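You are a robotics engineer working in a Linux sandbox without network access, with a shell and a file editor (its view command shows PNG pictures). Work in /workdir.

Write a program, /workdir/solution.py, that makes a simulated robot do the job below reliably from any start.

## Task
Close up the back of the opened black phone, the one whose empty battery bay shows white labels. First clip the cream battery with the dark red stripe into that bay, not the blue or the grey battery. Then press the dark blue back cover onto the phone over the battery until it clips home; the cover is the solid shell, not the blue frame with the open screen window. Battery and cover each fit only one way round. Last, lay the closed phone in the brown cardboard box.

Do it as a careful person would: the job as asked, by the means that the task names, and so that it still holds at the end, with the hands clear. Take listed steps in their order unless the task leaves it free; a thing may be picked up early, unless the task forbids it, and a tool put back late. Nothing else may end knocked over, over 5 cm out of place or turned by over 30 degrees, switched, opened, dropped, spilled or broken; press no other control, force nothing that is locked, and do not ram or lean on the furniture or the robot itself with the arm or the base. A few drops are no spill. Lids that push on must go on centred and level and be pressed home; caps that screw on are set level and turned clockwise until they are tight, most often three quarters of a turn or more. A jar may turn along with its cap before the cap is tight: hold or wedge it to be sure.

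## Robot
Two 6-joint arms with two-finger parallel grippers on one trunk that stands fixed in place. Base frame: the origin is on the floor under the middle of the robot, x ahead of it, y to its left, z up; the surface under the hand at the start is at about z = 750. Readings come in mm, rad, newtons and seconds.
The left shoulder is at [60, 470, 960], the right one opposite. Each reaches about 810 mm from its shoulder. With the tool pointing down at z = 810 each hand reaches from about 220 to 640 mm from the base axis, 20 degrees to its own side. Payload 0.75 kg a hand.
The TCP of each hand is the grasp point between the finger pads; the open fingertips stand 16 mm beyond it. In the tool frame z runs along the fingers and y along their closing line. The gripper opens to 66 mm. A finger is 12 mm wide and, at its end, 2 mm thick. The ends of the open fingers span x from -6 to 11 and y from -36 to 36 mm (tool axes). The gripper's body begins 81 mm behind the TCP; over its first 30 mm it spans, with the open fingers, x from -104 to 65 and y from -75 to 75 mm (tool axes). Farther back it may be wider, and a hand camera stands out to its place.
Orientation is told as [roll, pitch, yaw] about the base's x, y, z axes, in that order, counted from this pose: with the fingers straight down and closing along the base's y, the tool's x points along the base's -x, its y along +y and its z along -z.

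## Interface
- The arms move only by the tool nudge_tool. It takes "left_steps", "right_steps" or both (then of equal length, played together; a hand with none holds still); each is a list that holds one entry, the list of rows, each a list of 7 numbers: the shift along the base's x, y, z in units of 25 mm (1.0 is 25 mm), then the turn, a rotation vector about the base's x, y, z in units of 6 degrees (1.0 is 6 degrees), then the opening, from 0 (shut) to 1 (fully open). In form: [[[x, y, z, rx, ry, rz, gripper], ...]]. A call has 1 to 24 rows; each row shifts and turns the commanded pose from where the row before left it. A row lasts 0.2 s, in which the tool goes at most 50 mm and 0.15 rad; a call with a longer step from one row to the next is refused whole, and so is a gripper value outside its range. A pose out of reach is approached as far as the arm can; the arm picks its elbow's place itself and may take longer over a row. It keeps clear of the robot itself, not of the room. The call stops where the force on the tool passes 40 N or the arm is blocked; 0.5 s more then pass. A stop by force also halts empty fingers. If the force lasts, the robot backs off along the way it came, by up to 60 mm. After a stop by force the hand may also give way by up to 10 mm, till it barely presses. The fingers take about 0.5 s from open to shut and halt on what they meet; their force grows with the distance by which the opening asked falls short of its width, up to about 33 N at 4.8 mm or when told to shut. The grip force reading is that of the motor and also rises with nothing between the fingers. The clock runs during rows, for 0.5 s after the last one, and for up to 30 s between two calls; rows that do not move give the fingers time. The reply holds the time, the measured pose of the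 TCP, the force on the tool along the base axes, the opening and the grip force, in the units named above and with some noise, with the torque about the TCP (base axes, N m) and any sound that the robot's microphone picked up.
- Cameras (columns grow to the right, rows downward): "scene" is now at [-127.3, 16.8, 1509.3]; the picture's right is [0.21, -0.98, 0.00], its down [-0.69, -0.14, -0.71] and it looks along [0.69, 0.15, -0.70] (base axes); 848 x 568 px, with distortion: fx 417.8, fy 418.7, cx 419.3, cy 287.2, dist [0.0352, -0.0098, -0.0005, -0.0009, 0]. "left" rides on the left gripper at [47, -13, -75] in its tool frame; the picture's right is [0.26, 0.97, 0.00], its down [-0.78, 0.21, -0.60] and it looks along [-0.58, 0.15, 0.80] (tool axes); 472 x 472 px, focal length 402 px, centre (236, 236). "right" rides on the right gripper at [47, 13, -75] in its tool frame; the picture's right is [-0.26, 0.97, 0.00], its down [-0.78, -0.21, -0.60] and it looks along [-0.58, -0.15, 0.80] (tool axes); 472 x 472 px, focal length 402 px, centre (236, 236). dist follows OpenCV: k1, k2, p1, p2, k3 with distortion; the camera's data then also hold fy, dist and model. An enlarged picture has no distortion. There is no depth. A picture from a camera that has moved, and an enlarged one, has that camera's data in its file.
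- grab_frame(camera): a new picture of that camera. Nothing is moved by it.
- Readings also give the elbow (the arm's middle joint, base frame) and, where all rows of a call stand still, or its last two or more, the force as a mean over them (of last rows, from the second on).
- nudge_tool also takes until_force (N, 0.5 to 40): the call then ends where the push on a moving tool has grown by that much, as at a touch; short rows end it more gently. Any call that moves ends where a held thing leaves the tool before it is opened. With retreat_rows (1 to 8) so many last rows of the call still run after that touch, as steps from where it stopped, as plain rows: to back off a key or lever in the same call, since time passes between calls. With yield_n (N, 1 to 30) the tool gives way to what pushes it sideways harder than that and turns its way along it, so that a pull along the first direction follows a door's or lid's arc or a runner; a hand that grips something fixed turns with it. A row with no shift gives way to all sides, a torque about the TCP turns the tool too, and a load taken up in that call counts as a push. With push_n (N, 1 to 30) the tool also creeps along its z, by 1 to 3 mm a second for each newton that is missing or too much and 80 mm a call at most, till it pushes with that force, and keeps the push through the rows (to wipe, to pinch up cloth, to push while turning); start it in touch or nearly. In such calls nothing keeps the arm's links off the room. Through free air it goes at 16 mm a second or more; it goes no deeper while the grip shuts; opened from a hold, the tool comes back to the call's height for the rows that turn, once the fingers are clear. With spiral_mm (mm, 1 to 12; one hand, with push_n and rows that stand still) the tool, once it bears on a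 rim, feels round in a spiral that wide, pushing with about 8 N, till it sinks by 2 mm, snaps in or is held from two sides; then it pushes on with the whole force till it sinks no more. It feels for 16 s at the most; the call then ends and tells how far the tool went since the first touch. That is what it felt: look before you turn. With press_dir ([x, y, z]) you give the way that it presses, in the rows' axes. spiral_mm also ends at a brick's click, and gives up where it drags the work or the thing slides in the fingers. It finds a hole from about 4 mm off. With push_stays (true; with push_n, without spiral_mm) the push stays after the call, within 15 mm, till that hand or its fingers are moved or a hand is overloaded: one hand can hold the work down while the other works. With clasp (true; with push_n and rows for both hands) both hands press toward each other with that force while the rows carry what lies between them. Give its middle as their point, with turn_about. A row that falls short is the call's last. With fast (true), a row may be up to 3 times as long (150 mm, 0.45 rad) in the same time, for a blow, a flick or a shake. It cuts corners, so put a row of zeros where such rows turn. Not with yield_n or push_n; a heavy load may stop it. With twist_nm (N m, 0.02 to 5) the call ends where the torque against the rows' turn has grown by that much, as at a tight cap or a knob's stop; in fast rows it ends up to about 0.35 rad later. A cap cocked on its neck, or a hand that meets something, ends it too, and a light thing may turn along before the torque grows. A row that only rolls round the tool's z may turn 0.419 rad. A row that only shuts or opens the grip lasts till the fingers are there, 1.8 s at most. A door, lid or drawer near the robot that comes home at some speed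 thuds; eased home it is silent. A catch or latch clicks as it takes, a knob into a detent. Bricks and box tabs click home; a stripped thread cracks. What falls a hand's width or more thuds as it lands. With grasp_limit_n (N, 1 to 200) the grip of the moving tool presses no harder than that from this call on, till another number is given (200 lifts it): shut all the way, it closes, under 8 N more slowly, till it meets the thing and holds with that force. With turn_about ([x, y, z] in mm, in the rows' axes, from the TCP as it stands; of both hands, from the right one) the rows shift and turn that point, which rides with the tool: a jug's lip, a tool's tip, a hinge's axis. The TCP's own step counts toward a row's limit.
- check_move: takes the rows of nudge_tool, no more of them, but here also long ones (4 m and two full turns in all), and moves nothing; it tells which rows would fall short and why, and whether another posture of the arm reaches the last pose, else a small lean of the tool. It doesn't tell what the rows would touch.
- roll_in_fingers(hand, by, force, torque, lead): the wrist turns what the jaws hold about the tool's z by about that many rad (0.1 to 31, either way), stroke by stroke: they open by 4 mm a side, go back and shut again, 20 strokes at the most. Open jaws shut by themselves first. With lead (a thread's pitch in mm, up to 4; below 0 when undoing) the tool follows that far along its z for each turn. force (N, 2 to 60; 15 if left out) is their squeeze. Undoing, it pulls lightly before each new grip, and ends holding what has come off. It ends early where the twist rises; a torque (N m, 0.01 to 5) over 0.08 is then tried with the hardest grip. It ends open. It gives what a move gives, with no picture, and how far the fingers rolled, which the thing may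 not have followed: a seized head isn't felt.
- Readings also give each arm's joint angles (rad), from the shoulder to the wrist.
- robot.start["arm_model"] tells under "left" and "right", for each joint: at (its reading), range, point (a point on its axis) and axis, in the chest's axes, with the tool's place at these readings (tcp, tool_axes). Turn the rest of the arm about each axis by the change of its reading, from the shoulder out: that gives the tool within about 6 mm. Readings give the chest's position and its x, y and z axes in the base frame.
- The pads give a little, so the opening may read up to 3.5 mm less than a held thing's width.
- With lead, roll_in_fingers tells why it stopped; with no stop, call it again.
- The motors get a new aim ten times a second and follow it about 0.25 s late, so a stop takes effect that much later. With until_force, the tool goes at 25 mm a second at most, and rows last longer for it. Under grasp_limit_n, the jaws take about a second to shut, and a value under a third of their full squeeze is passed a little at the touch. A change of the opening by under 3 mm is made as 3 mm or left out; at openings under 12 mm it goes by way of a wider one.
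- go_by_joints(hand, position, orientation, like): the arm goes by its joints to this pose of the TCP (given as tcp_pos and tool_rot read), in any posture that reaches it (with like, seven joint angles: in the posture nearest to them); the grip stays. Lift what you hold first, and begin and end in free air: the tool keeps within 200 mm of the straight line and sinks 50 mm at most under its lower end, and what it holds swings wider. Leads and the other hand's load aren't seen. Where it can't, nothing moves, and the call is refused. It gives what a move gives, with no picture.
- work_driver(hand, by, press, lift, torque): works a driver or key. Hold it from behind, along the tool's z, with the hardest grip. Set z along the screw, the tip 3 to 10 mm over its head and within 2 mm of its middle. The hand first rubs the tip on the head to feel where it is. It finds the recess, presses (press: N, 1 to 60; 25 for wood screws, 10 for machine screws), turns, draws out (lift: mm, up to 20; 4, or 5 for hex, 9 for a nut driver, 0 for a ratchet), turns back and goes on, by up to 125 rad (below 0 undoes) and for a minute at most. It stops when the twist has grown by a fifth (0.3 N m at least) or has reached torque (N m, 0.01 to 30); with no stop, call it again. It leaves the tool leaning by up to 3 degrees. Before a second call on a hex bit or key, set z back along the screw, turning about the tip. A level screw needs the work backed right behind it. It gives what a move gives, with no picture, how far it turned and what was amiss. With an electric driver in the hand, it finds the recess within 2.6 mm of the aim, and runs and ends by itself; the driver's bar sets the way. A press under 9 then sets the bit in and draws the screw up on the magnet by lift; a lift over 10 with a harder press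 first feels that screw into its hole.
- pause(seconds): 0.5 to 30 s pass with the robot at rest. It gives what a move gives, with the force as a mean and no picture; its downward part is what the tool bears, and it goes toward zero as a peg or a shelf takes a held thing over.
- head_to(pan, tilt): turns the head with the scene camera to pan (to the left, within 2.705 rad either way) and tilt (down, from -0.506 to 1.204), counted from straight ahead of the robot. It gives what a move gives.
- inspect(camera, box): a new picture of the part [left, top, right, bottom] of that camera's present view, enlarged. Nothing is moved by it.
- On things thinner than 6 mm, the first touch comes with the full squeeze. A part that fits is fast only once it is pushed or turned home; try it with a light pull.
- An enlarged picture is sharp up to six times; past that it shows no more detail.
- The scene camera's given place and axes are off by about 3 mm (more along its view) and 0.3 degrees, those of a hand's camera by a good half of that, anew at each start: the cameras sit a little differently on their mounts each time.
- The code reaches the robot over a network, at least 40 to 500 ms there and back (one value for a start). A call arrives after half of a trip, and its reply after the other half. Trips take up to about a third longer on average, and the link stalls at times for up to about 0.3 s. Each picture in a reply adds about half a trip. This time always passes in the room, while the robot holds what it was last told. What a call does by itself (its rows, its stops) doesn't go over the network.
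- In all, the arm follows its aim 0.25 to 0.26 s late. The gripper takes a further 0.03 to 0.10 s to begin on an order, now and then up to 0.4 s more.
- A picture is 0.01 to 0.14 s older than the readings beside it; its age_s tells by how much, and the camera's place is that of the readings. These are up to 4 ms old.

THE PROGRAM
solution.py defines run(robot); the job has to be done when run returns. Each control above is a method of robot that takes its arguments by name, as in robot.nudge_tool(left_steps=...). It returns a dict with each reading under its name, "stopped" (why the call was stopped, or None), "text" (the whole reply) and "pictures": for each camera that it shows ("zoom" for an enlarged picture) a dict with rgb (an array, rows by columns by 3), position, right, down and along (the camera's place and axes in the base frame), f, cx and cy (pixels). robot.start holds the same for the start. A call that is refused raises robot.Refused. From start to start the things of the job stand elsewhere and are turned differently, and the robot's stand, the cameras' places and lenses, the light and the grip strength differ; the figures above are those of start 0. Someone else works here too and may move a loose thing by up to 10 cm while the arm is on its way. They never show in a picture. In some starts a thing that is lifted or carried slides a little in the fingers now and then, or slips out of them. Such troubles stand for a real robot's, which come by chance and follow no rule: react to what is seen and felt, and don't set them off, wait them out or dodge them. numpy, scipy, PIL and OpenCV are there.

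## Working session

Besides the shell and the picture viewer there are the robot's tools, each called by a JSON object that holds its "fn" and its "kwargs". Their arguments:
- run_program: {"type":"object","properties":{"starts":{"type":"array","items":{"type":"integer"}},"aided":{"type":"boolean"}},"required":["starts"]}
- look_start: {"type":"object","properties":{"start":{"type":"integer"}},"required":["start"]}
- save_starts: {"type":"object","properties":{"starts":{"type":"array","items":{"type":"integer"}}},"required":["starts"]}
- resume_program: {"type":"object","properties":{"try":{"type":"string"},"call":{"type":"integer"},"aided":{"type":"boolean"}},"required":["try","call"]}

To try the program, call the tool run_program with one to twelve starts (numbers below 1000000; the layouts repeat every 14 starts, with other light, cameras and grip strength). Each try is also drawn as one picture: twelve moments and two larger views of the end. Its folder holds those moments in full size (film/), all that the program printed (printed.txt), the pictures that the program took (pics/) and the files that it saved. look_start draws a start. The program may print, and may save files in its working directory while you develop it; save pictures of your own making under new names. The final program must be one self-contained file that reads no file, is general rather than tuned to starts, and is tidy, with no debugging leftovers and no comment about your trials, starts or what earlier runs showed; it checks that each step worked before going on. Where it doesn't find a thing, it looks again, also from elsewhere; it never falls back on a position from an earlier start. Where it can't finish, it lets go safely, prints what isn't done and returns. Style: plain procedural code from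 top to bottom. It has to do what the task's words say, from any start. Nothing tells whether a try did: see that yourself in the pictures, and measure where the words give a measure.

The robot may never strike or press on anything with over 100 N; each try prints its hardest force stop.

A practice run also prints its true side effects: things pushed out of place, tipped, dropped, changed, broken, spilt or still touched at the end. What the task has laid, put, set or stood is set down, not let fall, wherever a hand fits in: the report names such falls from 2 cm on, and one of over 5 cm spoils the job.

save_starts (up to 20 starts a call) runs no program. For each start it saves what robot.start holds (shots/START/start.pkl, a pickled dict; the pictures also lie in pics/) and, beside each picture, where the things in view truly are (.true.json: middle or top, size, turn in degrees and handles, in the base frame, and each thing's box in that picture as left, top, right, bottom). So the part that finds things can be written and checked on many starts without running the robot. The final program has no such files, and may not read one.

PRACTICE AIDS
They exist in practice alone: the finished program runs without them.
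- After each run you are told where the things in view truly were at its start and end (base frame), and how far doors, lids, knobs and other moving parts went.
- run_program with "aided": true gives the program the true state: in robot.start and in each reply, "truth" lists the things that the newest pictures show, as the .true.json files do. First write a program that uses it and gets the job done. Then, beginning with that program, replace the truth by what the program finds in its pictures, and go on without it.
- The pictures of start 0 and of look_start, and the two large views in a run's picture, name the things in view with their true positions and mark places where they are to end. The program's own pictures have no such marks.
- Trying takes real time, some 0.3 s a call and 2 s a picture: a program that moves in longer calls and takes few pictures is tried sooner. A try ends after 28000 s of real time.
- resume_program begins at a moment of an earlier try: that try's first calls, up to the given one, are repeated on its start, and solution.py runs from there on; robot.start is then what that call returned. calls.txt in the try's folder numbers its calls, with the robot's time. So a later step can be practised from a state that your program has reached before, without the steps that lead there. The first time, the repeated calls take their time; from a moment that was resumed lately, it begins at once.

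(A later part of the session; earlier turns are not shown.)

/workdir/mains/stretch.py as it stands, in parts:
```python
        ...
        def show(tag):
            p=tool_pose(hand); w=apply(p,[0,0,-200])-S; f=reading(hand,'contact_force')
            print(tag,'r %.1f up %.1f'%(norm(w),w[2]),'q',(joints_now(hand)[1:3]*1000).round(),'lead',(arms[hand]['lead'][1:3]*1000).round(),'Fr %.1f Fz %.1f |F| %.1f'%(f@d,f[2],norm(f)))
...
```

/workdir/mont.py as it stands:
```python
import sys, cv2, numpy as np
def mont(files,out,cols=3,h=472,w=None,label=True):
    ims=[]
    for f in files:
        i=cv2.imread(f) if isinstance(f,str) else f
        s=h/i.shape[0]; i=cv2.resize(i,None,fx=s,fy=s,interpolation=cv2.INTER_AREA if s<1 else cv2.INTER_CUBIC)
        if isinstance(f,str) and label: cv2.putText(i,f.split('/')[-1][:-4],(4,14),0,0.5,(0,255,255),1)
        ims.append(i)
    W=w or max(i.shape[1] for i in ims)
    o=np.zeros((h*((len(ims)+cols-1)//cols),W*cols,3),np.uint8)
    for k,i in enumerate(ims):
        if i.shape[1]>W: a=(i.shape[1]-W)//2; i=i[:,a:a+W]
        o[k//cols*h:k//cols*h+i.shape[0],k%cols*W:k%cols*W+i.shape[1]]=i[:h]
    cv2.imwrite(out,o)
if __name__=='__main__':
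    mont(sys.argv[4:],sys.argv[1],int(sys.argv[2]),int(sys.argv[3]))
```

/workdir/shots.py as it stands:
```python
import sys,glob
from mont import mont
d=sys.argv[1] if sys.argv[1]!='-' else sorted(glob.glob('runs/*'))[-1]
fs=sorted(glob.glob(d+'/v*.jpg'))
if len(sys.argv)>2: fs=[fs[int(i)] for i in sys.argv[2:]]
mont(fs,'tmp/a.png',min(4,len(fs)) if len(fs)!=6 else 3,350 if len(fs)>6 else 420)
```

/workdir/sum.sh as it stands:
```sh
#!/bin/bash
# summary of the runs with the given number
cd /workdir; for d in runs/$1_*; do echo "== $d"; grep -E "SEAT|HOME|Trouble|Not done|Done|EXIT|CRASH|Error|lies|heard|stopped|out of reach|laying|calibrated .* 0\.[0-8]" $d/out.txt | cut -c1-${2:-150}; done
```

{"fn": "run_program", "kwargs": {"starts": [1,4,11,13], "aided": true}}

```text
start 1: the program ran to its end; ended at 218 s after 138 calls; force stops 0; side effects: none; picture: runs/029_start1/film.png
truly, at the start (base frame, mm): opened keypad phone middle [285.0, 116.0, 756.0], turned 105.0 degrees; box for repaired phones top [615.0, 85.0, 752.0], turned 90.0 degrees; cream phone battery middle [400.0, -50.0, 788.0], turned 90.0 degrees; small transformer middle [405.0, -50.0, 767.0], turned 90.0 degrees; hot air heat knob middle [469.0, -202.0, 808.0], turned to -0.0 degrees (shut -120.0, open 120.0); phone back cover middle [400.0, 200.0, 781.0], turned 90.0 degrees; solder wire spool middle [415.0, 200.0, 763.0], turned 90.0 degrees; hot air switch middle [474.0, -245.0, 807.0], turned to 12.0 degrees (shut 12.0, open -12.0); hot air station middle [545.0, -216.0, 817.0], turned -90.0 degrees; hot air handpiece middle [584.0, -138.0, 795.0], turned -180.0 degrees; hot air station flex middle [513.0, 168.0, 757.0]; hot air station plug middle [510.0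, 400.0, 783.0], turned 90.0 degrees; hot air cradle middle [593.0, -138.0, 780.0], turned 90.0 degrees; grey phone battery middle [545.0, 250.0, 753.0], turned 172.0 degrees; box for repaired phones middle [615.0, 85.0, 780.0], turned 90.0 degrees; blue phone battery middle [605.0, 225.0, 753.0], turned -160.0 degrees
truly, at the end (base frame, mm): opened keypad phone middle [303.0, 6.0, 756.0], turned 0.0 degrees; box for repaired phones top [615.0, 85.0, 752.0], turned 90.0 degrees; phone back cover middle [300.0, 10.0, 764.0], turned 1.0 degrees; cream phone battery middle [304.0, -16.0, 758.0], turned 1.0 degrees; small transformer middle [405.0, -50.0, 767.0], turned 90.0 degrees; solder wire spool middle [415.0, 200.0, 763.0], turned 90.0 degrees; hot air heat knob middle [469.0, -202.0, 808.0], turned to -0.0 degrees (shut -120.0, open 120.0); hot air station flex middle [513.0, 168.0, 757.0]; hot air switch middle [474.0, -245.0, 807.0], turned to 12.0 degrees (shut 12.0, open -12.0); box for repaired phones middle [615.0, 85.0, 780.0], turned 90.0 degrees; hot air cradle middle [593.0, -138.0, 780.0], turned 90.0 degrees; hot air handpiece middle [584.0, -138.0, 795.0], turned -180.0 degrees; hot air station middle [545.0, -216.0, 817.0], turned -90.0 degrees; grey phone battery middle [545.0, 250.0, 753.0], turned 172.0 degrees; blue phone battery middle [605.0, 225.0, 753.0], turned -160.0 degrees; hot air station plug middle [510.0, 400.0, 783.0], turned 90.0 degrees
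truly, parts that move: hot air heat knob turns from -120 (shut) to 120 (open) degrees: -0 at the start, -0 to -0 on the way, -0 at the end; hot air switch turns from 12 (shut) to -12 (open) degrees: 12 at the start, 12 to 12 on the way, 12 at the end

start 4: the program ran to its end; ended at 268 s after 178 calls; force stops 0; side effects: none; picture: runs/029_start4/film.png
truly, at the start (base frame, mm): opened keypad phone middle [313.0, 2.0, 756.0], turned 72.0 degrees; box for repaired phones top [520.0, -27.0, 758.0], turned 76.0 degrees; cream phone battery middle [350.0, -100.0, 788.0], turned 90.0 degrees; phone back cover middle [350.0, 150.0, 781.0], turned 90.0 degrees; hot air heat knob middle [419.0, -252.0, 808.0], turned to -0.0 degrees (shut -120.0, open 120.0); small transformer middle [354.0, -101.0, 767.0], turned 90.0 degrees; solder wire spool middle [366.0, 150.0, 763.0], turned 90.0 degrees; hot air switch middle [424.0, -295.0, 807.0], turned to 12.0 degrees (shut 12.0, open -12.0); hot air station middle [495.0, -266.0, 817.0], turned -90.0 degrees; hot air station flex middle [462.0, 116.0, 758.0]; hot air handpiece middle [534.0, -188.0, 795.0], turned -180.0 degrees; hot air station plug middle [460.0, 350.0, 783.0], turned 90.0 degrees; grey phone battery middle [495.0, 200.0, 753.0], turned 172.0 degrees; box for repaired phones middle [522.0, -28.0, 785.0], turned 76.0 degrees; hot air cradle middle [543.0, -188.0, 780.0], turned 90.0 degrees; blue phone battery middle [555.0, 175.0, 753.0], turned -160.0 degrees
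truly, at the end (base frame, mm): opened keypad phone middle [527.0, -32.0, 762.0], turned -15.0 degrees; box for repaired phones top [520.0, -27.0, 756.0], turned 76.0 degrees; hot air switch middle [424.0, -295.0, 807.0], turned to 12.0 degrees (shut 12.0, open -12.0); green flux lid middle [280.0, 480.0, 771.0], turned 90.0 degrees; hot air heat knob middle [419.0, -252.0, 808.0], turned to -0.0 degrees (shut -120.0, open 120.0); flux jar middle [280.0, 480.0, 762.0], turned 90.0 degrees; hot air station plug middle [460.0, 350.0, 783.0], turned 90.0 degrees; solder wire spool middle [366.0, 150.0, 763.0], turned 90.0 degrees; hot air station middle [495.0, -266.0, 817.0], turned -90.0 degrees; charging hub plug middle [460.0, 447.0, 783.0], turned 90.0 degrees; small transformer middle [354.0, -101.0, 767.0], turned 90.0 degrees; parts tray middle [280.0, 600.0, 759.0], turned 90.0 degrees; grey phone battery middle [495.0, 200.0, 753.0], turned 172.0 degrees; hot air station flex middle [462.0, 117.0, 759.0]; hot air handpiece middle [534.0, -188.0, 795.0], turned -180.0 degrees; hot air cradle middle [543.0, -188.0, 780.0], turned 90.0 degrees
truly, parts that move: hot air heat knob turns from -120 (shut) to 120 (open) degrees: -0 at the start, -0 to -0 on the way, -0 at the end; hot air switch turns from 12 (shut) to -12 (open) degrees: 12 at the start, 12 to 12 on the way, 12 at the end

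start 11: the program ran to its end; ended at 384 s after 284 calls; force stops 1, the hardest at 40 N; side effects: none; picture: runs/029_start11/film.png
truly, at the start (base frame, mm): opened keypad phone middle [358.0, -21.0, 756.0], turned 92.0 degrees; box for repaired phones top [593.0, -57.0, 758.0], turned -21.0 degrees; phone back cover middle [400.0, 100.0, 781.0], turned 90.0 degrees; solder wire spool middle [416.0, 100.0, 763.0], turned 90.0 degrees; cream phone battery middle [400.0, -150.0, 788.0], turned 90.0 degrees; small transformer middle [404.0, -151.0, 767.0], turned 90.0 degrees; hot air station flex middle [513.0, 67.0, 758.0]; grey phone battery middle [545.0, 150.0, 753.0], turned 172.0 degrees; hot air heat knob middle [469.0, -302.0, 808.0], turned to -0.0 degrees (shut -120.0, open 120.0); hot air station plug middle [510.0, 300.0, 783.0], turned 90.0 degrees; hot air switch middle [474.0, -345.0, 807.0], turned to 12.0 degrees (shut 12.0, open -12.0); blue phone battery middle [605.0, 125.0, 753.0], turned -160.0 degrees; hot air station middle [545.0, -316.0, 817.0], turned -90.0 degrees; box for repaired phones middle [594.0, -57.0, 785.0], turned -21.0 degrees; hot air handpiece middle [584.0, -238.0, 795.0], turned -180.0 degrees; green flux lid middle [330.0, 430.0, 771.0], turned 90.0 degrees
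truly, at the end (base frame, mm): opened keypad phone middle [575.0, -53.0, 762.0], turned -21.0 degrees; box for repaired phones top [592.0, -58.0, 756.0], turned -21.0 degrees; green flux lid middle [330.0, 430.0, 771.0], turned 90.0 degrees; flux jar middle [330.0, 430.0, 762.0], turned 90.0 degrees; hot air heat knob middle [469.0, -302.0, 808.0], turned to -0.0 degrees (shut -120.0, open 120.0); hot air switch middle [474.0, -345.0, 807.0], turned to 12.0 degrees (shut 12.0, open -12.0); small transformer middle [405.0, -150.0, 767.0], turned 90.0 degrees; hot air station plug middle [510.0, 300.0, 783.0], turned 90.0 degrees; parts tray middle [330.0, 550.0, 759.0], turned 90.0 degrees; charging hub plug middle [510.0, 397.0, 783.0], turned 90.0 degrees; hot air station middle [545.0, -316.0, 817.0], turned -90.0 degrees; solder wire spool middle [416.0, 100.0, 763.0], turned 90.0 degrees; black phone charger middle [510.0, 494.0, 792.0], turned 90.0 degrees; hot air handpiece middle [584.0, -238.0, 795.0], turned -180.0 degrees; grey phone battery middle [545.0, 150.0, 753.0], turned 172.0 degrees; soldering station plug middle [510.0, 591.0, 783.0], turned 90.0 degrees
truly, parts that move: hot air heat knob turns from -120 (shut) to 120 (open) degrees: -0 at the start, -0 to -0 on the way, -0 at the end; hot air switch turns from 12 (shut) to -12 (open) degrees: 12 at the start, 12 to 12 on the way, 12 at the end

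start 13: the program ran to its end; ended at 243 s after 172 calls; force stops 0; side effects: none; picture: runs/029_start13/film.png
truly, at the start (base frame, mm): opened keypad phone middle [330.0, 14.0, 756.0], turned 89.0 degrees; box for repaired phones top [505.0, 11.0, 757.0], turned -87.0 degrees; phone back cover middle [350.0, 200.0, 781.0], turned 90.0 degrees; solder wire spool middle [366.0, 200.0, 763.0], turned 90.0 degrees; cream phone battery middle [350.0, -50.0, 788.0], turned 90.0 degrees; hot air station flex middle [465.0, 167.0, 760.0]; small transformer middle [354.0, -51.0, 767.0], turned 90.0 degrees; grey phone battery middle [495.0, 250.0, 753.0], turned 172.0 degrees; hot air station plug middle [460.0, 400.0, 783.0], turned 90.0 degrees; hot air heat knob middle [419.0, -202.0, 808.0], turned to -0.0 degrees (shut -120.0, open 120.0); blue phone battery middle [555.0, 225.0, 753.0], turned -160.0 degrees; hot air switch middle [424.0, -245.0, 807.0], turned to 12.0 degrees (shut 12.0, open -12.0); hot air station middle [495.0, -216.0, 817.0], turned -90.0 degrees; box for repaired phones middle [506.0, 11.0, 785.0], turned -87.0 degrees; cream socket adaptor middle [689.0, 283.0, 841.0], turned 80.0 degrees; charging hub plug middle [460.0, 497.0, 783.0], turned 90.0 degrees
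truly, at the end (base frame, mm): opened keypad phone middle [267.0, 46.0, 756.0], turned 2.0 degrees; box for repaired phones top [505.0, 11.0, 757.0], turned -87.0 degrees; cream phone battery middle [269.0, -137.0, 753.0], turned 52.0 degrees; small transformer middle [354.0, -50.0, 767.0], turned 90.0 degrees; hot air heat knob middle [419.0, -202.0, 808.0], turned to -0.0 degrees (shut -120.0, open 120.0); hot air switch middle [424.0, -245.0, 807.0], turned to 12.0 degrees (shut 12.0, open -12.0); hot air station middle [495.0, -216.0, 817.0], turned -90.0 degrees; phone back cover middle [350.0, 200.0, 781.0], turned 90.0 degrees; solder wire spool middle [366.0, 200.0, 763.0], turned 90.0 degrees; green flux lid middle [280.0, 530.0, 771.0], turned 90.0 degrees; hot air cradle middle [543.0, -138.0, 780.0], turned 90.0 degrees; hot air station plug middle [460.0, 400.0, 783.0], turned 90.0 degrees; hot air handpiece middle [534.0, -138.0, 795.0], turned -180.0 degrees; box for repaired phones middle [506.0, 11.0, 785.0], turned -87.0 degrees; flux jar middle [280.0, 530.0, 762.0], turned 90.0 degrees; charging hub plug middle [460.0, 497.0, 783.0], turned 90.0 degrees
truly, parts that move: hot air heat knob turns from -120 (shut) to 120 (open) degrees: -0 at the start, -0 to -0 on the way, -0 at the end; hot air switch turns from 12 (shut) to -12 (open) degrees: 12 at the start, 12 to 12 on the way, 12 at the end
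```

```bash
cd /workdir; ./sum.sh 029
```

```text
== runs/029_start1
   calibrated right 0.8333333333333334
   SEAT battery [ 0.1 -1.2  3.4] rpy [-9.7 -1.2 -1.7]
   # 90 137.8 None ['heard: click']
   # 91 139.2 None ['heard: snap']
   HOME battery [-0.3  0.1 -0.1] rpy [ 0.3 -1.9  0.3]
   SEAT cover [-1.   2.9  9.5] rpy [ 7.4 -2.2  0.4]
EXIT not seated
== runs/029_start11
   SEAT battery [ 0.   0.4 -0.5] rpy [-0.8 -0.8  0.5]
   # 83 98.8 None ['heard: snap']
   HOME battery [-1.2  0.  -0.5] rpy [ 0.3 -3.   0.4]
   SEAT cover [0.3 1.6 6.8] rpy [5.6 0.5 0.3]
   # 153 195.8 stopped in row 5 (left hand): the force on the tool passed its limit at 40 N (the readings are from after the stop); the commanded pose
Trouble while trying to press the back cover home: the left arm was stopped: stopped in row 5 (left hand): the force on the tool passed its limit at 4
Trouble while trying to press the back cover home: the cover is not where the left hand expects it
   SEAT cover [ 4.8  1.1 14.1] rpy [4.9 1.2 0.4]
   # 242 328.4 None ['heard: snap', 'stops so far: 1, the hardest at 40 N']
   HOME cover [ 6.9 17.6 12.5] rpy [-2.2  0.6 -6.3]
   laying right [ 16.    3.6 -39.1] rpy [ 0.  34.  89.9] 0 [0.546, 1.124, 0.751, 0.534, 0.944, 2.174]
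   lies [ 15.7   4.4 -43.3] rpy [ 1.5  0.4 90. ]
Done.
== runs/029_start13
   # 25 35.0 stopped in row 6 (right hand): the held thing left the tool; the commanded pose is now the measured one ['stopped in row 6 (right hand): 
Trouble while trying to clip the battery into the phone: the right arm was stopped: stopped in row 6 (right hand): the held thing left the tool; the c
Trouble while trying to clip the battery into the phone: the right arm cannot reach [272.  32. 780.]
   # 122 171.2 stopped in row 12 (right hand): the held thing left the tool; the commanded pose is now the measured one ['stopped in row 12 (right han
Trouble while trying to clip the battery into the phone: the right arm was stopped: stopped in row 12 (right hand): the held thing left the tool; the 
   # 172 242.8 stopped in row 4 (right hand): the held thing left the tool; the commanded pose is now the measured one ['stopped in row 4 (right hand)
Trouble while trying to clip the battery into the phone: the right arm was stopped: stopped in row 4 (right hand): the held thing left the tool; the c
Not done: clip the battery into the phone, press the back cover home, lay the phone in the box
== runs/029_start4
   SEAT battery [-0.2 -0.3  0.1] rpy [ 0.  -1.   0.3]
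   # 87 122.3 None ['heard: snap']
   HOME battery [-0.2  0.1 -0.1] rpy [ 0.2 -2.2  0.3]
   SEAT cover [0.6 3.2 0.7] rpy [-0.7  0.1 -0.1]
   # 142 208.6 None ['heard: snap']
   HOME cover [0.8 4.6 1.6] rpy [-0.3  1.5  0.3]
   laying right [ 25.8  -0.  -46.3] rpy [ 0.  16.  -1.6] 15 [0.67, 1.083, 0.738, 0.215, 1.157, 2.432]
   lies [  6.4   3.5 -51. ] rpy [ 0.5 -0.3 -1.9]
Done.
```

```bash
cd /workdir && grep -v "KEPT" runs/029_start13/out.txt | cut -c1-200 | sed 's/ rpy / /; s/\[ */[/g; s/  */ /g'
```

```text
 STEP find the things
 calibrated left 0.9861111111111112
 calibrated right 1.0
 [0] #7 battery [347.1 -43.3 792. ] [-0.5 -0.3 -0. ] body:1.00 cap:1.00 stripe:1.00
 [1] #8 cover [346.9 205.5 788.3] [1.1 0.2 0.1] body:1.00 windows:1.00
 [2] #9 box [507.4 17.6 813.1] [-2.9 -0. -87.4] body:1.00
 STEP clip the battery into the phone
 [3] #10 battery [349.3 -43.5 788.8] [-0.6 -0.6 -0.1] body:0.97 cap:1.00 stripe:1.00
 [4] #11 phone [330. 21. 758.2] [-0.8 -0.7 -1.4] bay:1.00 body:1.00 label:1.00 plates:1.00
 lay out phone right [265. 50. 760.5] [-31.7 0. 10.4]
 [5] #15 phone [331.1 13.5 759.6] [-1.3 0.5 1.1] bay:0.92 body:1.00 label:1.00 plates:1.00
 [6] #17 phone [332. 13.7 760. ] [-0.1 -0.1 -1.5] bay:0.89 body:1.00
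 [7] #19 phone [331.7 13.6 759.9] [-0.1 -0.2 -1.4] bay:0.81 body:1.00 plates:1.00
 [8] #21 phone [331.9 13.3 759.9] [-0.1 -0.2 -1.4] bay:0.78 body:1.00
 miss [1.2 1.6 0.6]
 [9] #24 phone [332.4 15.9 777.3] [0.9 -0.2 -2.3] bay:0.74 body:1.00
 lifts [24 32 36 36 36 36 36 36 36 36 36 36 32 32 28 16 4]
 # 25 35.0 stopped in row 6 (right hand): the held thing left the tool; the commanded pose is now the measured one ['stopped in row 6 (right hand): the held thing left the tool; the commanded pose i
Trouble while trying to clip the battery into the phone: the right arm was stopped: stopped in row 6 (right hand): the held thing left the tool; the commanded pose is now the measured one
 [10] #28 battery [351. -43.6 789.6] [-0.6 -0.4 -4.1] body:1.00 cap:1.00 stripe:1.00
 [11] #29 phone [321.2 34.2 759.1] [-0.6 -0.5 -8.7] bay:0.80 body:0.84 label:1.00 plates:1.00
 lay out phone right [265. 50. 760.5] [-16.9 0. 10.4]
 [12] #33 phone [323.4 27.5 760. ] [0.1 -0. -8.8] bay:0.84 body:1.00 label:1.00 plates:1.00
 [13] #35 phone [323.3 27.1 759.9] [-0.1 -0. -8.7] bay:0.97 body:1.00 plates:1.00
 [14] #37 phone [323.3 27. 759.8] [-0.2 -0.1 -8.7] bay:0.94 body:1.00 plates:1.00
 [15] #39 phone [323.3 26.4 759.7] [-0.2 -0.1 -8.7] bay:0.88 body:1.00 plates:1.00
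 miss [-0.3 1.2 -1.3]
 [16] #42 phone [324. 30.2 777. ] [0.3 -0.1 -9. ] bay:0.97 body:1.00 plates:1.00
 lifts [4 16 28 32 36 36 36 36 32 32 20 8 0 0]
 [17] #44 phone [267.4 42.8 776.9] [1.2 -2.6 -90. ] bay:1.00 body:1.00 plates:1.00
 press [3.3 7.9 5.5] [265.2 63. 768.9]
 press [1.3 4.4 9.6] [265.1 62.9 768.3]
 [18] #51 phone [266.4 46.1 759.3] [-0.6 0.7 -90.2] bay:1.00 body:1.00 plates:1.00
 [19] #55 phone [265.9 47.1 760.8] [-1.2 1.2 -90.2] bay:1.00 body:0.99 label:1.00 plates:1.00
 [20] #57 phone [266.8 45.6 760.2] [0.1 -0. -90.2] bay:1.00 body:1.00 label:1.00 plates:1.00
 [21] #59 phone [266.7 45.4 760.3] [0. 0. -90.2] bay:0.94 body:1.00 label:1.00 plates:1.00
 [22] #61 phone [266.5 45.5 760.2] [0.1 0. -90.2] bay:0.94 body:1.00 label:1.00 plates:1.00
 [23] #65 battery [355. -50.8 789.5] [-0.4 -1.9 -4.1] body:0.93 cap:1.00 stripe:1.00
 [24] #67 battery [354.4 -50.9 789.2] [-0.6 -1.6 -4.1] body:0.91 cap:1.00 stripe:1.00
 [25] #69 battery [354.3 -50.7 789.1] [-0.7 -1.7 -4.1] body:1.00 cap:1.00 stripe:1.00
 [26] #71 battery [354. -50.8 789.2] [-0.7 -1.6 -4.1] body:1.00 cap:1.00 stripe:1.00
 miss [0.3 1. -0.2]
 [27] #74 battery [355.6 -47.1 807.3] [0.6 -1.9 -4.2] body:0.88 cap:1.00 stripe:1.00
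 lifts [0 0 0 0 0 0 4 4 4 4 4 4 4 4 4 0 0 0 0 0]
 [28] #76 battery [260.8 9.2 795.4] [-8.7 -14.2 -89.6] body:1.00 cap:1.00 stripe:1.00
 [29] #77 phone [266.8 45.4 760.3] [0. 0. -90.2] body:1.00
 moved [0.2 -0. 0.1] [-0. 0. -0.]
 [30] #79 battery [263.4 15.4 789. ] [-9.4 -11. -90.6] body:1.00 cap:1.00 stripe:1.00
 [31] #80 plain phone [266.8 45.5 760.2] [0.1 0.1 -90.2] body:1.00
 moved [-0.1 0.1 -0. ] [0. 0. -0.]
 [32] #82 battery [264.2 18.4 778.8] [-9.5 -10.6 -90.6] body:1.00 cap:1.00 stripe:1.00
 [33] #83 plain phone [266.3 45.7 760.2] [0.1 0.1 -90.2] body:1.00
 moved [-0.2 -0.2 -0. ] [0. 0. 0.]
 [34] #85 plain phone [266.1 45.4 760.1] [0.1 0.1 -90.2] body:1.00
 off plan [-0.8 1.4 -1. ] [-0. 0.3 -0. ] phone moved [0.3 -0.2 -0.1] rpy [0. 0. 0.] [-16.4 -34.2 2.6]
 [35] #87 plain phone [268.2 44.9 760.4] [0.3 -0.2 -89.4] body:0.58
 off plan [-0.4 0.9 0.1] [-0.1 0.3 0.3] phone moved [0.8 1.9 0.2] rpy [0.2 -0.2 0.8] [-16.8 -33.6 2.4]
Trouble while trying to clip the battery into the phone: the right arm cannot reach [272. 32. 780.]
 lifts [16 16 16 16 16 16 12 12 4 4 0 0 0 0 0 0 0]
 [36] #89 battery [271.7 -144.4 782.7] [-0.4 2. -44.5] body:1.00 cap:1.00 stripe:0.98
 press [1.2 -0.6 5.7] [266. -140.8 767.5]
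 press [0. -1.9 9. ] [265.8 -140.9 767.2]
 [37] #98 battery [269.3 -136.9 747.1] [-0.4 -1. -45.6] body:0.97 cap:1.00 stripe:1.00
 [38] #99 phone [266.3 53.3 759.7] [0.5 -0. -87.8] bay:1.00 body:1.00 label:1.00 plates:1.00
 [39] #102 phone [269.7 45. 760.2] [0. -0. -87.7] bay:1.00 body:1.00 label:1.00 plates:1.00
 [40] #104 phone [269.7 45.1 760.1] [0. -0.1 -87.8] bay:1.00 body:1.00 label:1.00 plates:1.00
 [41] #106 phone [269.6 45. 760.3] [-0. -0. -87.8] bay:0.89 body:1.00 label:1.00 plates:1.00
 [42] #108 phone [269.5 44.9 760.1] [0. -0. -87.8] bay:0.94 body:1.00 label:1.00 plates:1.00
 [43] #112 battery [269.8 -143.3 754.1] [0.8 -1.6 -45.4] body:1.00 cap:1.00 stripe:1.00
 [44] #114 battery [269.4 -143.2 754.3] [0.6 -1.7 -45.4] body:1.00 cap:1.00 stripe:1.00
 [45] #116 battery [269. -143.4 754.2] [0.4 -1.7 -45.4] body:1.00 cap:1.00 stripe:0.91
 [46] #118 battery [268.8 -143.4 754.2] [0.3 -1.6 -45.4] body:1.00 cap:1.00 stripe:0.98
 miss [0.9 0.8 -0.8]
 [47] #121 battery [269.5 -141.3 770.9] [0.5 -1.6 -45.5] body:1.00 cap:1.00 stripe:1.00
 lifts [0 0 0 0 0 0 0 0 0 0 0 0 0 0 0 0]
 # 122 171.2 stopped in row 12 (right hand): the held thing left the tool; the commanded pose is now the measured one ['stopped in row 12 (right hand): the held thing left the tool; the commanded po
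Trouble while trying to clip the battery into the phone: the right arm was stopped: stopped in row 12 (right hand): the held thing left the tool; the commanded pose is now the measured one
 [48] #125 battery [263.3 -53.3 749.2] [-0.8 -0.8 -67.7] body:0.99 cap:1.00 stripe:1.00
 lay out battery right [270. -140. 755.] [-3.2 0. 13.6]
 [49] #128 battery [264.1 -60.8 754.3] [0.8 -1.7 -67.4] body:1.00 cap:1.00 stripe:1.00
 [50] #130 battery [264.1 -61.1 754.1] [0.9 -1.7 -67.5] body:1.00 cap:1.00 stripe:1.00
 [51] #132 battery [263.9 -61. 754.1] [0.9 -1.6 -67.5] body:1.00 cap:1.00 stripe:1.00
 [52] #134 battery [263.8 -60.9 754.1] [0.9 -1.4 -67.5] body:1.00 cap:1.00 stripe:1.00
 miss [-0. 0.2 -0.1]
 [53] #137 battery [263.6 -59.2 770.7] [1.1 -1.4 -67.6] body:1.00 cap:1.00 stripe:1.00
 lifts [0 0 0 0 0 0 0 0]
 [54] #139 battery [270.8 -145.3 777.4] [-0.3 1. -45.2] body:1.00 cap:1.00 stripe:0.98
 press [0.6 -0.3 4.3] [267.1 -137.7 769.7]
 press [-3.2 -4.7 7.3] [267. -137.9 768.3]
 press [-0.9 -2. 9.2] [266.7 -137.9 767.8]
 [55] #147 battery [270.5 -140.4 754.4] [0.4 -1.8 -44.9] body:1.00 cap:1.00 stripe:0.88
 [56] #150 battery [271. -133.9 746.8] [-0.4 -1.1 -45.1] body:0.97 cap:1.00 stripe:1.00
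 [57] #151 phone [266.3 53.3 759.7] [0.5 -0. -87.8] bay:1.00 body:1.00 label:1.00 plates:1.00
 [58] #154 phone [269.7 45. 760.3] [-0.1 -0. -87.8] bay:1.00 body:1.00 label:1.00 plates:1.00
 [59] #156 phone [269.9 44.9 760.4] [0.1 -0.1 -87.8] bay:0.98 body:1.00 label:1.00 plates:1.00
 [60] #158 phone [269.6 45. 760.1] [0. 0. -87.8] bay:0.97 body:1.00 label:1.00 plates:1.00
 [61] #160 phone [269.6 44.8 760. ] [0.1 0. -87.8] bay:0.93 body:1.00 label:1.00 plates:1.00
 [62] #164 battery [271.4 -140. 754. ] [0.6 -1.8 -45. ] body:1.00 cap:1.00 stripe:1.00
 [63] #166 battery [270.9 -140.5 754.1] [0.6 -1.7 -45. ] body:1.00 cap:1.00 stripe:1.00
 [64] #168 battery [270.6 -140.5 754.3] [0.4 -1.7 -44.9] body:1.00 cap:1.00 stripe:0.95
 [65] #170 battery [270.5 -140.4 754.3] [0.4 -1.6 -45. ] body:1.00 cap:1.00 stripe:1.00
 miss [0.2 0.6 0.6]
 # 172 242.8 stopped in row 4 (right hand): the held thing left the tool; the commanded pose is now the measured one ['stopped in row 4 (right hand): the held thing left the tool; the commanded pose
Trouble while trying to clip the battery into the phone: the right arm was stopped: stopped in row 4 (right hand): the held thing left the tool; the commanded pose is now the measured one
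Not done: clip the battery into the phone, press the back cover home, lay the phone in the box
```

View /workdir/runs/029_start13/film.png

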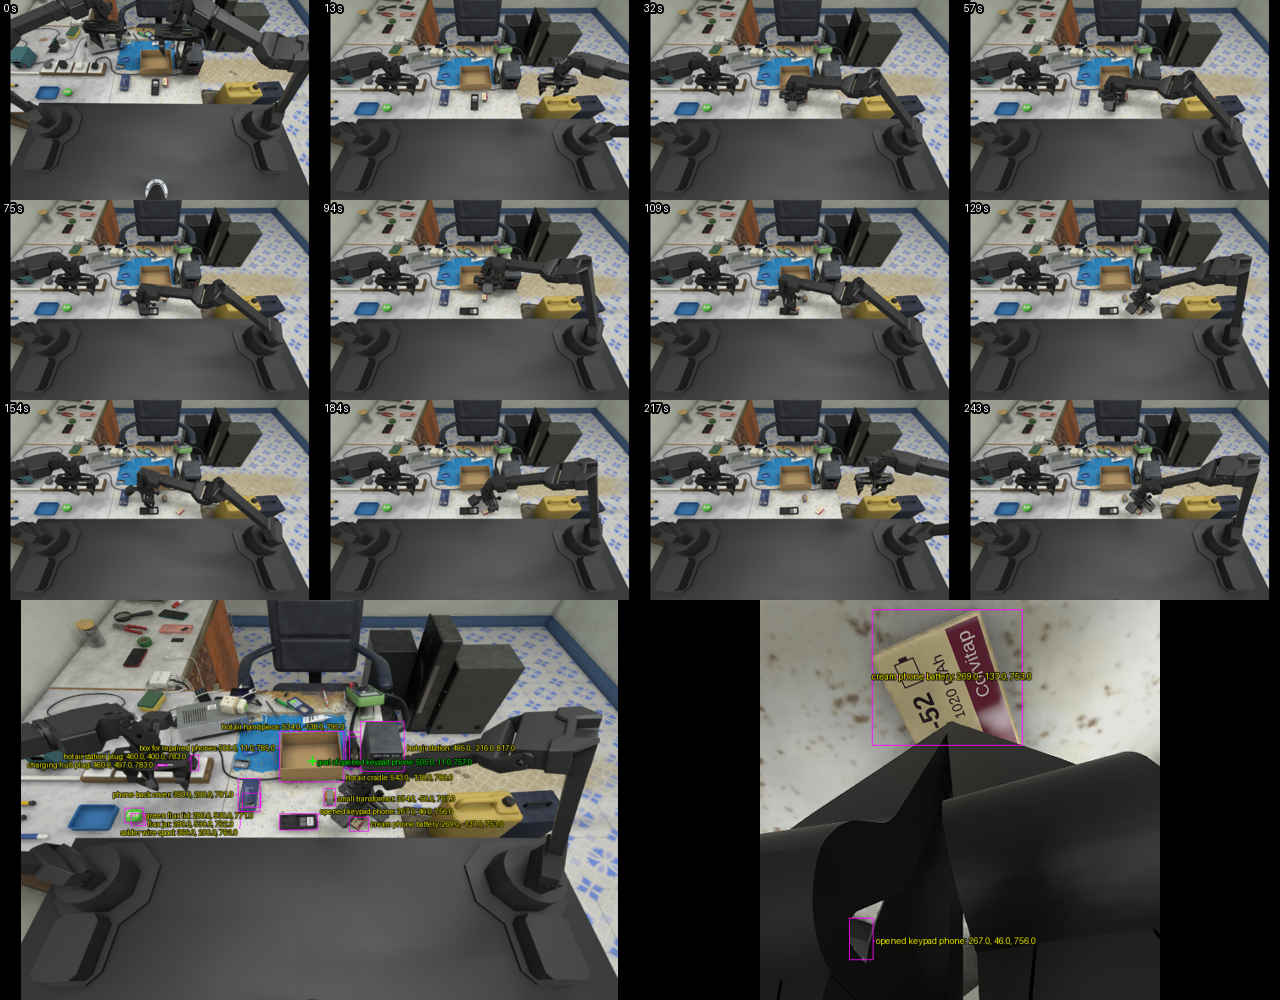

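```bash
cd /workdir && cat > show.sh <<'E'
#!/bin/bash
# show.sh run from to : compact log between two patterns
sed -n "/$2/,/${3:-ZZZZ}/p" runs/$1/out.txt | grep -v KEPT | cut -c1-${4:-170} | sed 's/ rpy / /g; s/\[ */[/g; s/  */ /g; s/:1.00//g'
E
chmod +x show.sh; ./show.sh 029_start1 "STEP press" EXIT; ./show.sh 029_start11 "STEP press" "Trouble.*expects"; ./show.sh 029_start4 "STEP press" HOME
```

```text
 STEP press the back cover home
 [37] #97 cover [398.2 196.9 790.4] [0.9 0.3 -0.1] body:0.99 windows:0.93
 [38] #98 loaded phone [296.8 9.8 760.6] [-0.2 0.2 -90.1] battery body cap stripe:0.71
 [39] #101 loaded phone [287.8 2.7 763.1] [-2.9 1.1 -90.5] battery body:0.96 cap stripe:0.83
 [40] #103 loaded phone [290.8 1.7 766.2] [-0.1 0.2 -90. ] battery:0.93 body:0.94 cap stripe:0.78
 [41] #105 loaded phone [291.3 1.7 765.4] [0.3 -1.6 -90.6] battery:0.75 body:0.77 cap stripe:0.95
 [42] #107 loaded phone [292.2 -0.4 761.5] [3.8 -0.9 -90.4] battery:0.62 body:0.88 cap stripe
 [43] #111 cover [401.6 194.9 788.1] [0.4 -2.4 0.2] body:0.94 windows
 [44] #113 cover [400.6 194.8 786.4] [0.5 -2.5 0.3] body:0.92 windows
 [45] #115 cover [399.3 194.3 786.1] [0.6 -2.6 0.3] body:0.92 windows
 [46] #117 cover [399.1 194.1 786. ] [0.8 -2.6 0.3] body:0.92 windows
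 miss [-0.1 -0.9 0.3]
 [47] #120 cover [398.1 192.9 802.4] [0.9 -2.7 0.6] body:0.72 windows
 lifts [4 4 0 0 0 0 0 0 0 0 0 0 0 0 0]
 [48] #122 cover [257.8 54.3 796.6] [6.5 -2.8 -90.6] body:0.98 windows
 [49] #123 loaded phone [291.5 1.9 766. ] [-0.1 0.3 -89.8] body
 moved [-0.2 0.7 -0.2] [-0. 0.1 0.2]
 [50] #125 cover [270.9 28.7 792.8] [7.8 -4.3 -90.2] body windows
 [51] #126 plain phone [292. 1.9 765.2] [0.3 -1.5 -90.3] body:0.00
 moved [-0.2 0.7 -0.2] [-0. 0.1 0.2]
 [52] #128 cover [283.1 10.9 780.1] [11.8 -3.8 -90.4] body windows:0.73
 [53] #129 plain phone [292.9 -0.2 761.3] [3.7 -0.8 -90.2] body:0.00
 moved [-0.2 0.7 -0.2] [-0. 0.1 0.2]
 off plan [3.1 -0.4 1.3] [0.2 -0.2 -0. ] phone moved [0. 0. 0.] [-0. 0. 0.] [-8.3 16.3 6. ]
 off plan [1.9 -1.7 1.2] [-0.1 -0.3 -0.3] phone moved [0. 0. 0.] [-0. 0. 0.] [-5.5 6.9 6.8]
 off plan [-1.4 1.6 1. ] [-0.2 0.2 0.2] phone moved [0. 0. 0.] [-0. 0. 0.] [-9.9 17.2 7.6]
 [54] #138 cover [295.1 1. 772.4] [11.2 -3. -90. ] body:0.99 windows:0.42
 SEAT cover [-1. 2.9 9.5] [7.4 -2.2 0.4]
EXIT not seated
 STEP press the back cover home
 [35] #90 cover [393.2 100. 786.7] [0.4 0.6 0.2] body:0.97 windows:0.99
 [36] #91 loaded phone [281.4 -3.3 756.9] [-0.4 -0.2 -89.9] battery body cap stripe:0.84
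 [37] #94 loaded phone [283.7 4.4 761.5] [-4.6 1. -88.9] battery:0.80 body:0.88 cap stripe:0.41
 [38] #96 loaded phone [286. 1.8 766.2] [-0.4 -0.2 -90.2] battery:0.75 body:0.90 cap stripe:0.67
 [39] #98 loaded phone [286.3 1.3 764.5] [-0.2 -0.5 -90.4] battery:0.58 body:0.90 cap:0.59 stripe:0.78
 [40] #100 loaded phone [286.6 -0.6 761.4] [3.3 -1.4 -90.7] battery:0.36 body:0.85 cap stripe
 [41] #104 cover [401.3 101.7 789.8] [-2.1 -0.4 -0.7] body:0.94 windows
 [42] #106 cover [401.7 102.6 788.4] [-2.1 -0.6 -0.7] body:0.91 windows
 [43] #108 cover [401.4 103.1 788. ] [-2. -0.7 -0.6] body:0.94 windows
 [44] #110 cover [401.3 103.4 787.5] [-1.9 -0.8 -0.6] body:0.95 windows
 miss [0.3 -0.6 -0. ]
 [45] #113 cover [401.8 100.7 803.5] [-2.4 -1.1 -0.4] body:0.67 windows
 lifts [0 0 0 0 0 0 0 0 0 0 0 0 0 0 0 0]
 [46] #115 cover [250.1 54.8 802.1] [6.1 -2.9 -90.2] body windows
 [47] #116 loaded phone [285.7 1. 766.2] [-0.4 -0.2 -90.1] body
 moved [0.9 -0.2 0. ] [0. -0. 0.1]
 [48] #118 cover [265. 26.6 790.4] [7.8 -3.6 -90. ] body windows:0.93
 [49] #119 plain phone [286. 0.4 764.5] [-0.2 -0.5 -90.3] body:0.00
 moved [0.9 -0.2 0. ] [0. -0. 0.1]
 [50] #121 cover [275.6 9.8 779.8] [11.4 -4.4 -91. ] body windows:0.61
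 [51] #122 plain phone [286.4 -1.4 761.4] [3.3 -1.5 -90.6] body:0.00
 moved [0.9 -0.2 0. ] [0. -0. 0.1]
 off plan [2.1 -0.1 1.6] [0.2 -0.2 0. ] phone moved [0. 0. 0.] [0. 0. 0.] [-8.4 18.2 5.6]
 off plan [1.5 -0.8 1. ] [0. -0.1 0.4] phone moved [0. 0. 0.] [0. 0. 0.] [-8.8 16.6 4.9]
 off plan [-1.1 0.4 0.1] [0.1 0.3 0.1] phone moved [0. 0. 0.] [0. 0. 0.] [-8.2 18.4 5.4]
 [52] #131 cover [287.4 -1.5 769.8] [8.8 -1. -90.3] body:0.97 windows:0.46
 SEAT cover [0.3 1.6 6.8] [5.6 0.5 0.3]
 press [-6.6 15. 7.6] [288.4 -3.7 787.2]
 press [-0.6 2. 13.3] [288.4 -3.8 787.1]
 press [-6.9 15.6 13.7] [288.4 -3.9 787. ]
 press [-6. 13.4 16.3] [288.4 -4. 787. ]
 press [-1.6 6.3 22.7] [288.5 -4. 786.9]
 press [0.6 -0.7 25. ] [288.4 -4. 786.8]
 press [5.1 -8.7 30. ] [288.4 -4. 786.7]
 press [-6.6 16.4 6.7] [287.1 -37.2 788.3]
 press [0.7 1.6 11.9] [287.1 -37.3 788.1]
 press [-2.7 8.5 13.9] [287.2 -37.3 788.1]
 press [-5.1 10.3 15.9] [286.8 -37.4 787.9]
 press [7. -14.4 23.3] [286.8 -37.5 787.8]
 press [-4.1 9.5 23.9] [286.8 -37.5 787.8]
 press [-1.7 5.1 27.2] [286.8 -37.5 787.7]
 # 153 195.8 stopped in row 5 (left hand): the force on the tool passed its limit at 40 N (the readings are from after the stop); the commanded pose is now the measured
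Trouble while trying to press the back cover home: the left arm was stopped: stopped in row 5 (left hand): the force on the tool passed its limit at 40 N (the readings ar
 # 154 197.3 None ['stops so far: 1, the hardest at 40 N']
 # 155 201.0 None ['stops so far: 1, the hardest at 40 N']
 [53] #156 cover [284.6 -9.9 761.4] [7.4 -0.7 -90.1] body:0.99 windows:0.92
 lay out cover left [270. 160. 757.] [3.2 0. 11.4]
 # 157 203.7 None ['stops so far: 1, the hardest at 40 N']
 # 158 207.5 None ['stops so far: 1, the hardest at 40 N']
 [54] #159 cover [287. -6. 770.4] [9. -1.4 -91.1] body:0.97 windows:0.89
 # 160 211.1 None ['stops so far: 1, the hardest at 40 N']
 [55] #161 cover [287.6 -4.7 770. ] [8.8 -1.2 -91. ] body:0.98 windows:0.69
 # 162 213.4 None ['stops so far: 1, the hardest at 40 N']
 [56] #163 cover [287.4 -4.9 769.7] [8.8 -1.3 -91. ] body windows:0.47
 # 164 215.6 None ['stops so far: 1, the hardest at 40 N']
 [57] #165 cover [287.1 -4.5 769.4] [8.8 -1.3 -91. ] body windows:0.19
Trouble while trying to press the back cover home: the cover is not where the left hand expects it
 STEP press the back cover home
 [37] #94 cover [350.6 151.1 795.8] [1. 0.2 0.2] body:0.99 windows:0.99
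 [38] #95 loaded phone [290.9 6.7 766.4] [0.1 0.3 -87.7] battery body cap stripe:0.91
 [39] #98 loaded phone [288.1 0.6 766.8] [-3.6 -4.2 -80.2] battery:0.99 body:0.90 cap:0.94 stripe:0.91
 [40] #100 loaded phone [283.3 0.3 765.1] [-0.1 0.6 -87.3] battery:0.83 body:0.91 cap stripe:0.60
 [41] #102 loaded phone [283.9 -0.4 764. ] [0.1 0.4 -87.5] battery:0.67 body:0.93 cap:0.47 stripe:0.91
 [42] #104 loaded phone [284.3 -1.7 762.7] [2.3 0.4 -87.2] battery:0.81 body:0.65 cap stripe
 [43] #108 cover [352.2 146.8 788.2] [1.1 -2.9 0.7] body:0.96 windows
 [44] #110 cover [350.3 146.1 786.6] [1.1 -2.9 0.9] body:0.92 windows
 [45] #112 cover [349.6 145.6 786.7] [1.3 -3. 0.9] body:0.93 windows
 [46] #114 cover [348.9 145.3 786.6] [1.4 -3.1 0.9] body:0.94 windows
 miss [0.7 0.6 -0.1]
 [47] #117 cover [348.5 145.8 801. ] [1.9 -2.9 1. ] body:0.78 windows
 lifts [12 12 8 8 8 8 8 8 0 0 0 0 0 0]
 [48] #119 cover [247.6 49.7 799.4] [6.1 -2.4 -87.6] body:0.98 windows
 [49] #120 loaded phone [284.5 -0.1 765. ] [-0.1 0.7 -87.2] body
 moved [0.4 1.2 -0.1] [-0. 0.1 0.2]
 [50] #122 cover [262.4 27.1 790.1] [7.7 -2.4 -87.7] body:0.94 windows
 [51] #123 plain phone [285.1 -0.8 763.8] [0.1 0.4 -87.3] body:0.00
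 moved [0.4 1.2 -0.1] [-0. 0.1 0.2]
 [52] #125 cover [274.8 7.4 780.6] [10.4 -2.6 -87.2] body windows:0.97
 [53] #126 plain phone [285.5 -2. 762.6] [2.3 0.4 -87. ] body:0.00
 moved [0.4 1.2 -0.2] [-0. 0.1 0.1]
 off plan [-0.4 0.3 -0.3] [-0.1 -0.2 0.1] phone moved [-0. 0. 0.] [0. 0. 0.] [-7.1 16.4 5.5]
 off plan [0.7 0.9 0.4] [-0. -0.5 0.1] phone moved [-0. 0. 0.] [0. 0. 0.] [-8.6 18. 3.2]
 off plan [-0.5 -0.5 0.4] [-0.2 0.1 -0.1] phone moved [-0. 0. 0.] [0. 0. 0.] [-5.8 17.7 3.5]
 [54] #135 cover [288.7 -2.4 765. ] [1.5 0.6 -87.2] body windows
 SEAT cover [0.6 3.2 0.7] [-0.7 0.1 -0.1]
 press [-2.7 5.9 4.1] [288.9 -5.6 780.3]
 press [4.8 -7.3 10.1] [289. -5.6 780.1]
 press [-3.4 6. 11.4] [288.9 -5.5 780. ]
 # 142 208.6 None ['heard: snap']
 press [0.6 -0.8 14.9] [288.6 -5.5 780. ]
 [55] #146 cover [290. -2.6 765.9] [2. 1.9 -86.7] body windows
 HOME cover [0.8 4.6 1.6] [-0.3 1.5 0.3]
```

```bash
cd /workdir && python3 shots.py runs/029_start1 39 40 41 42 49 50 52 54
```

```text
(no output)
```

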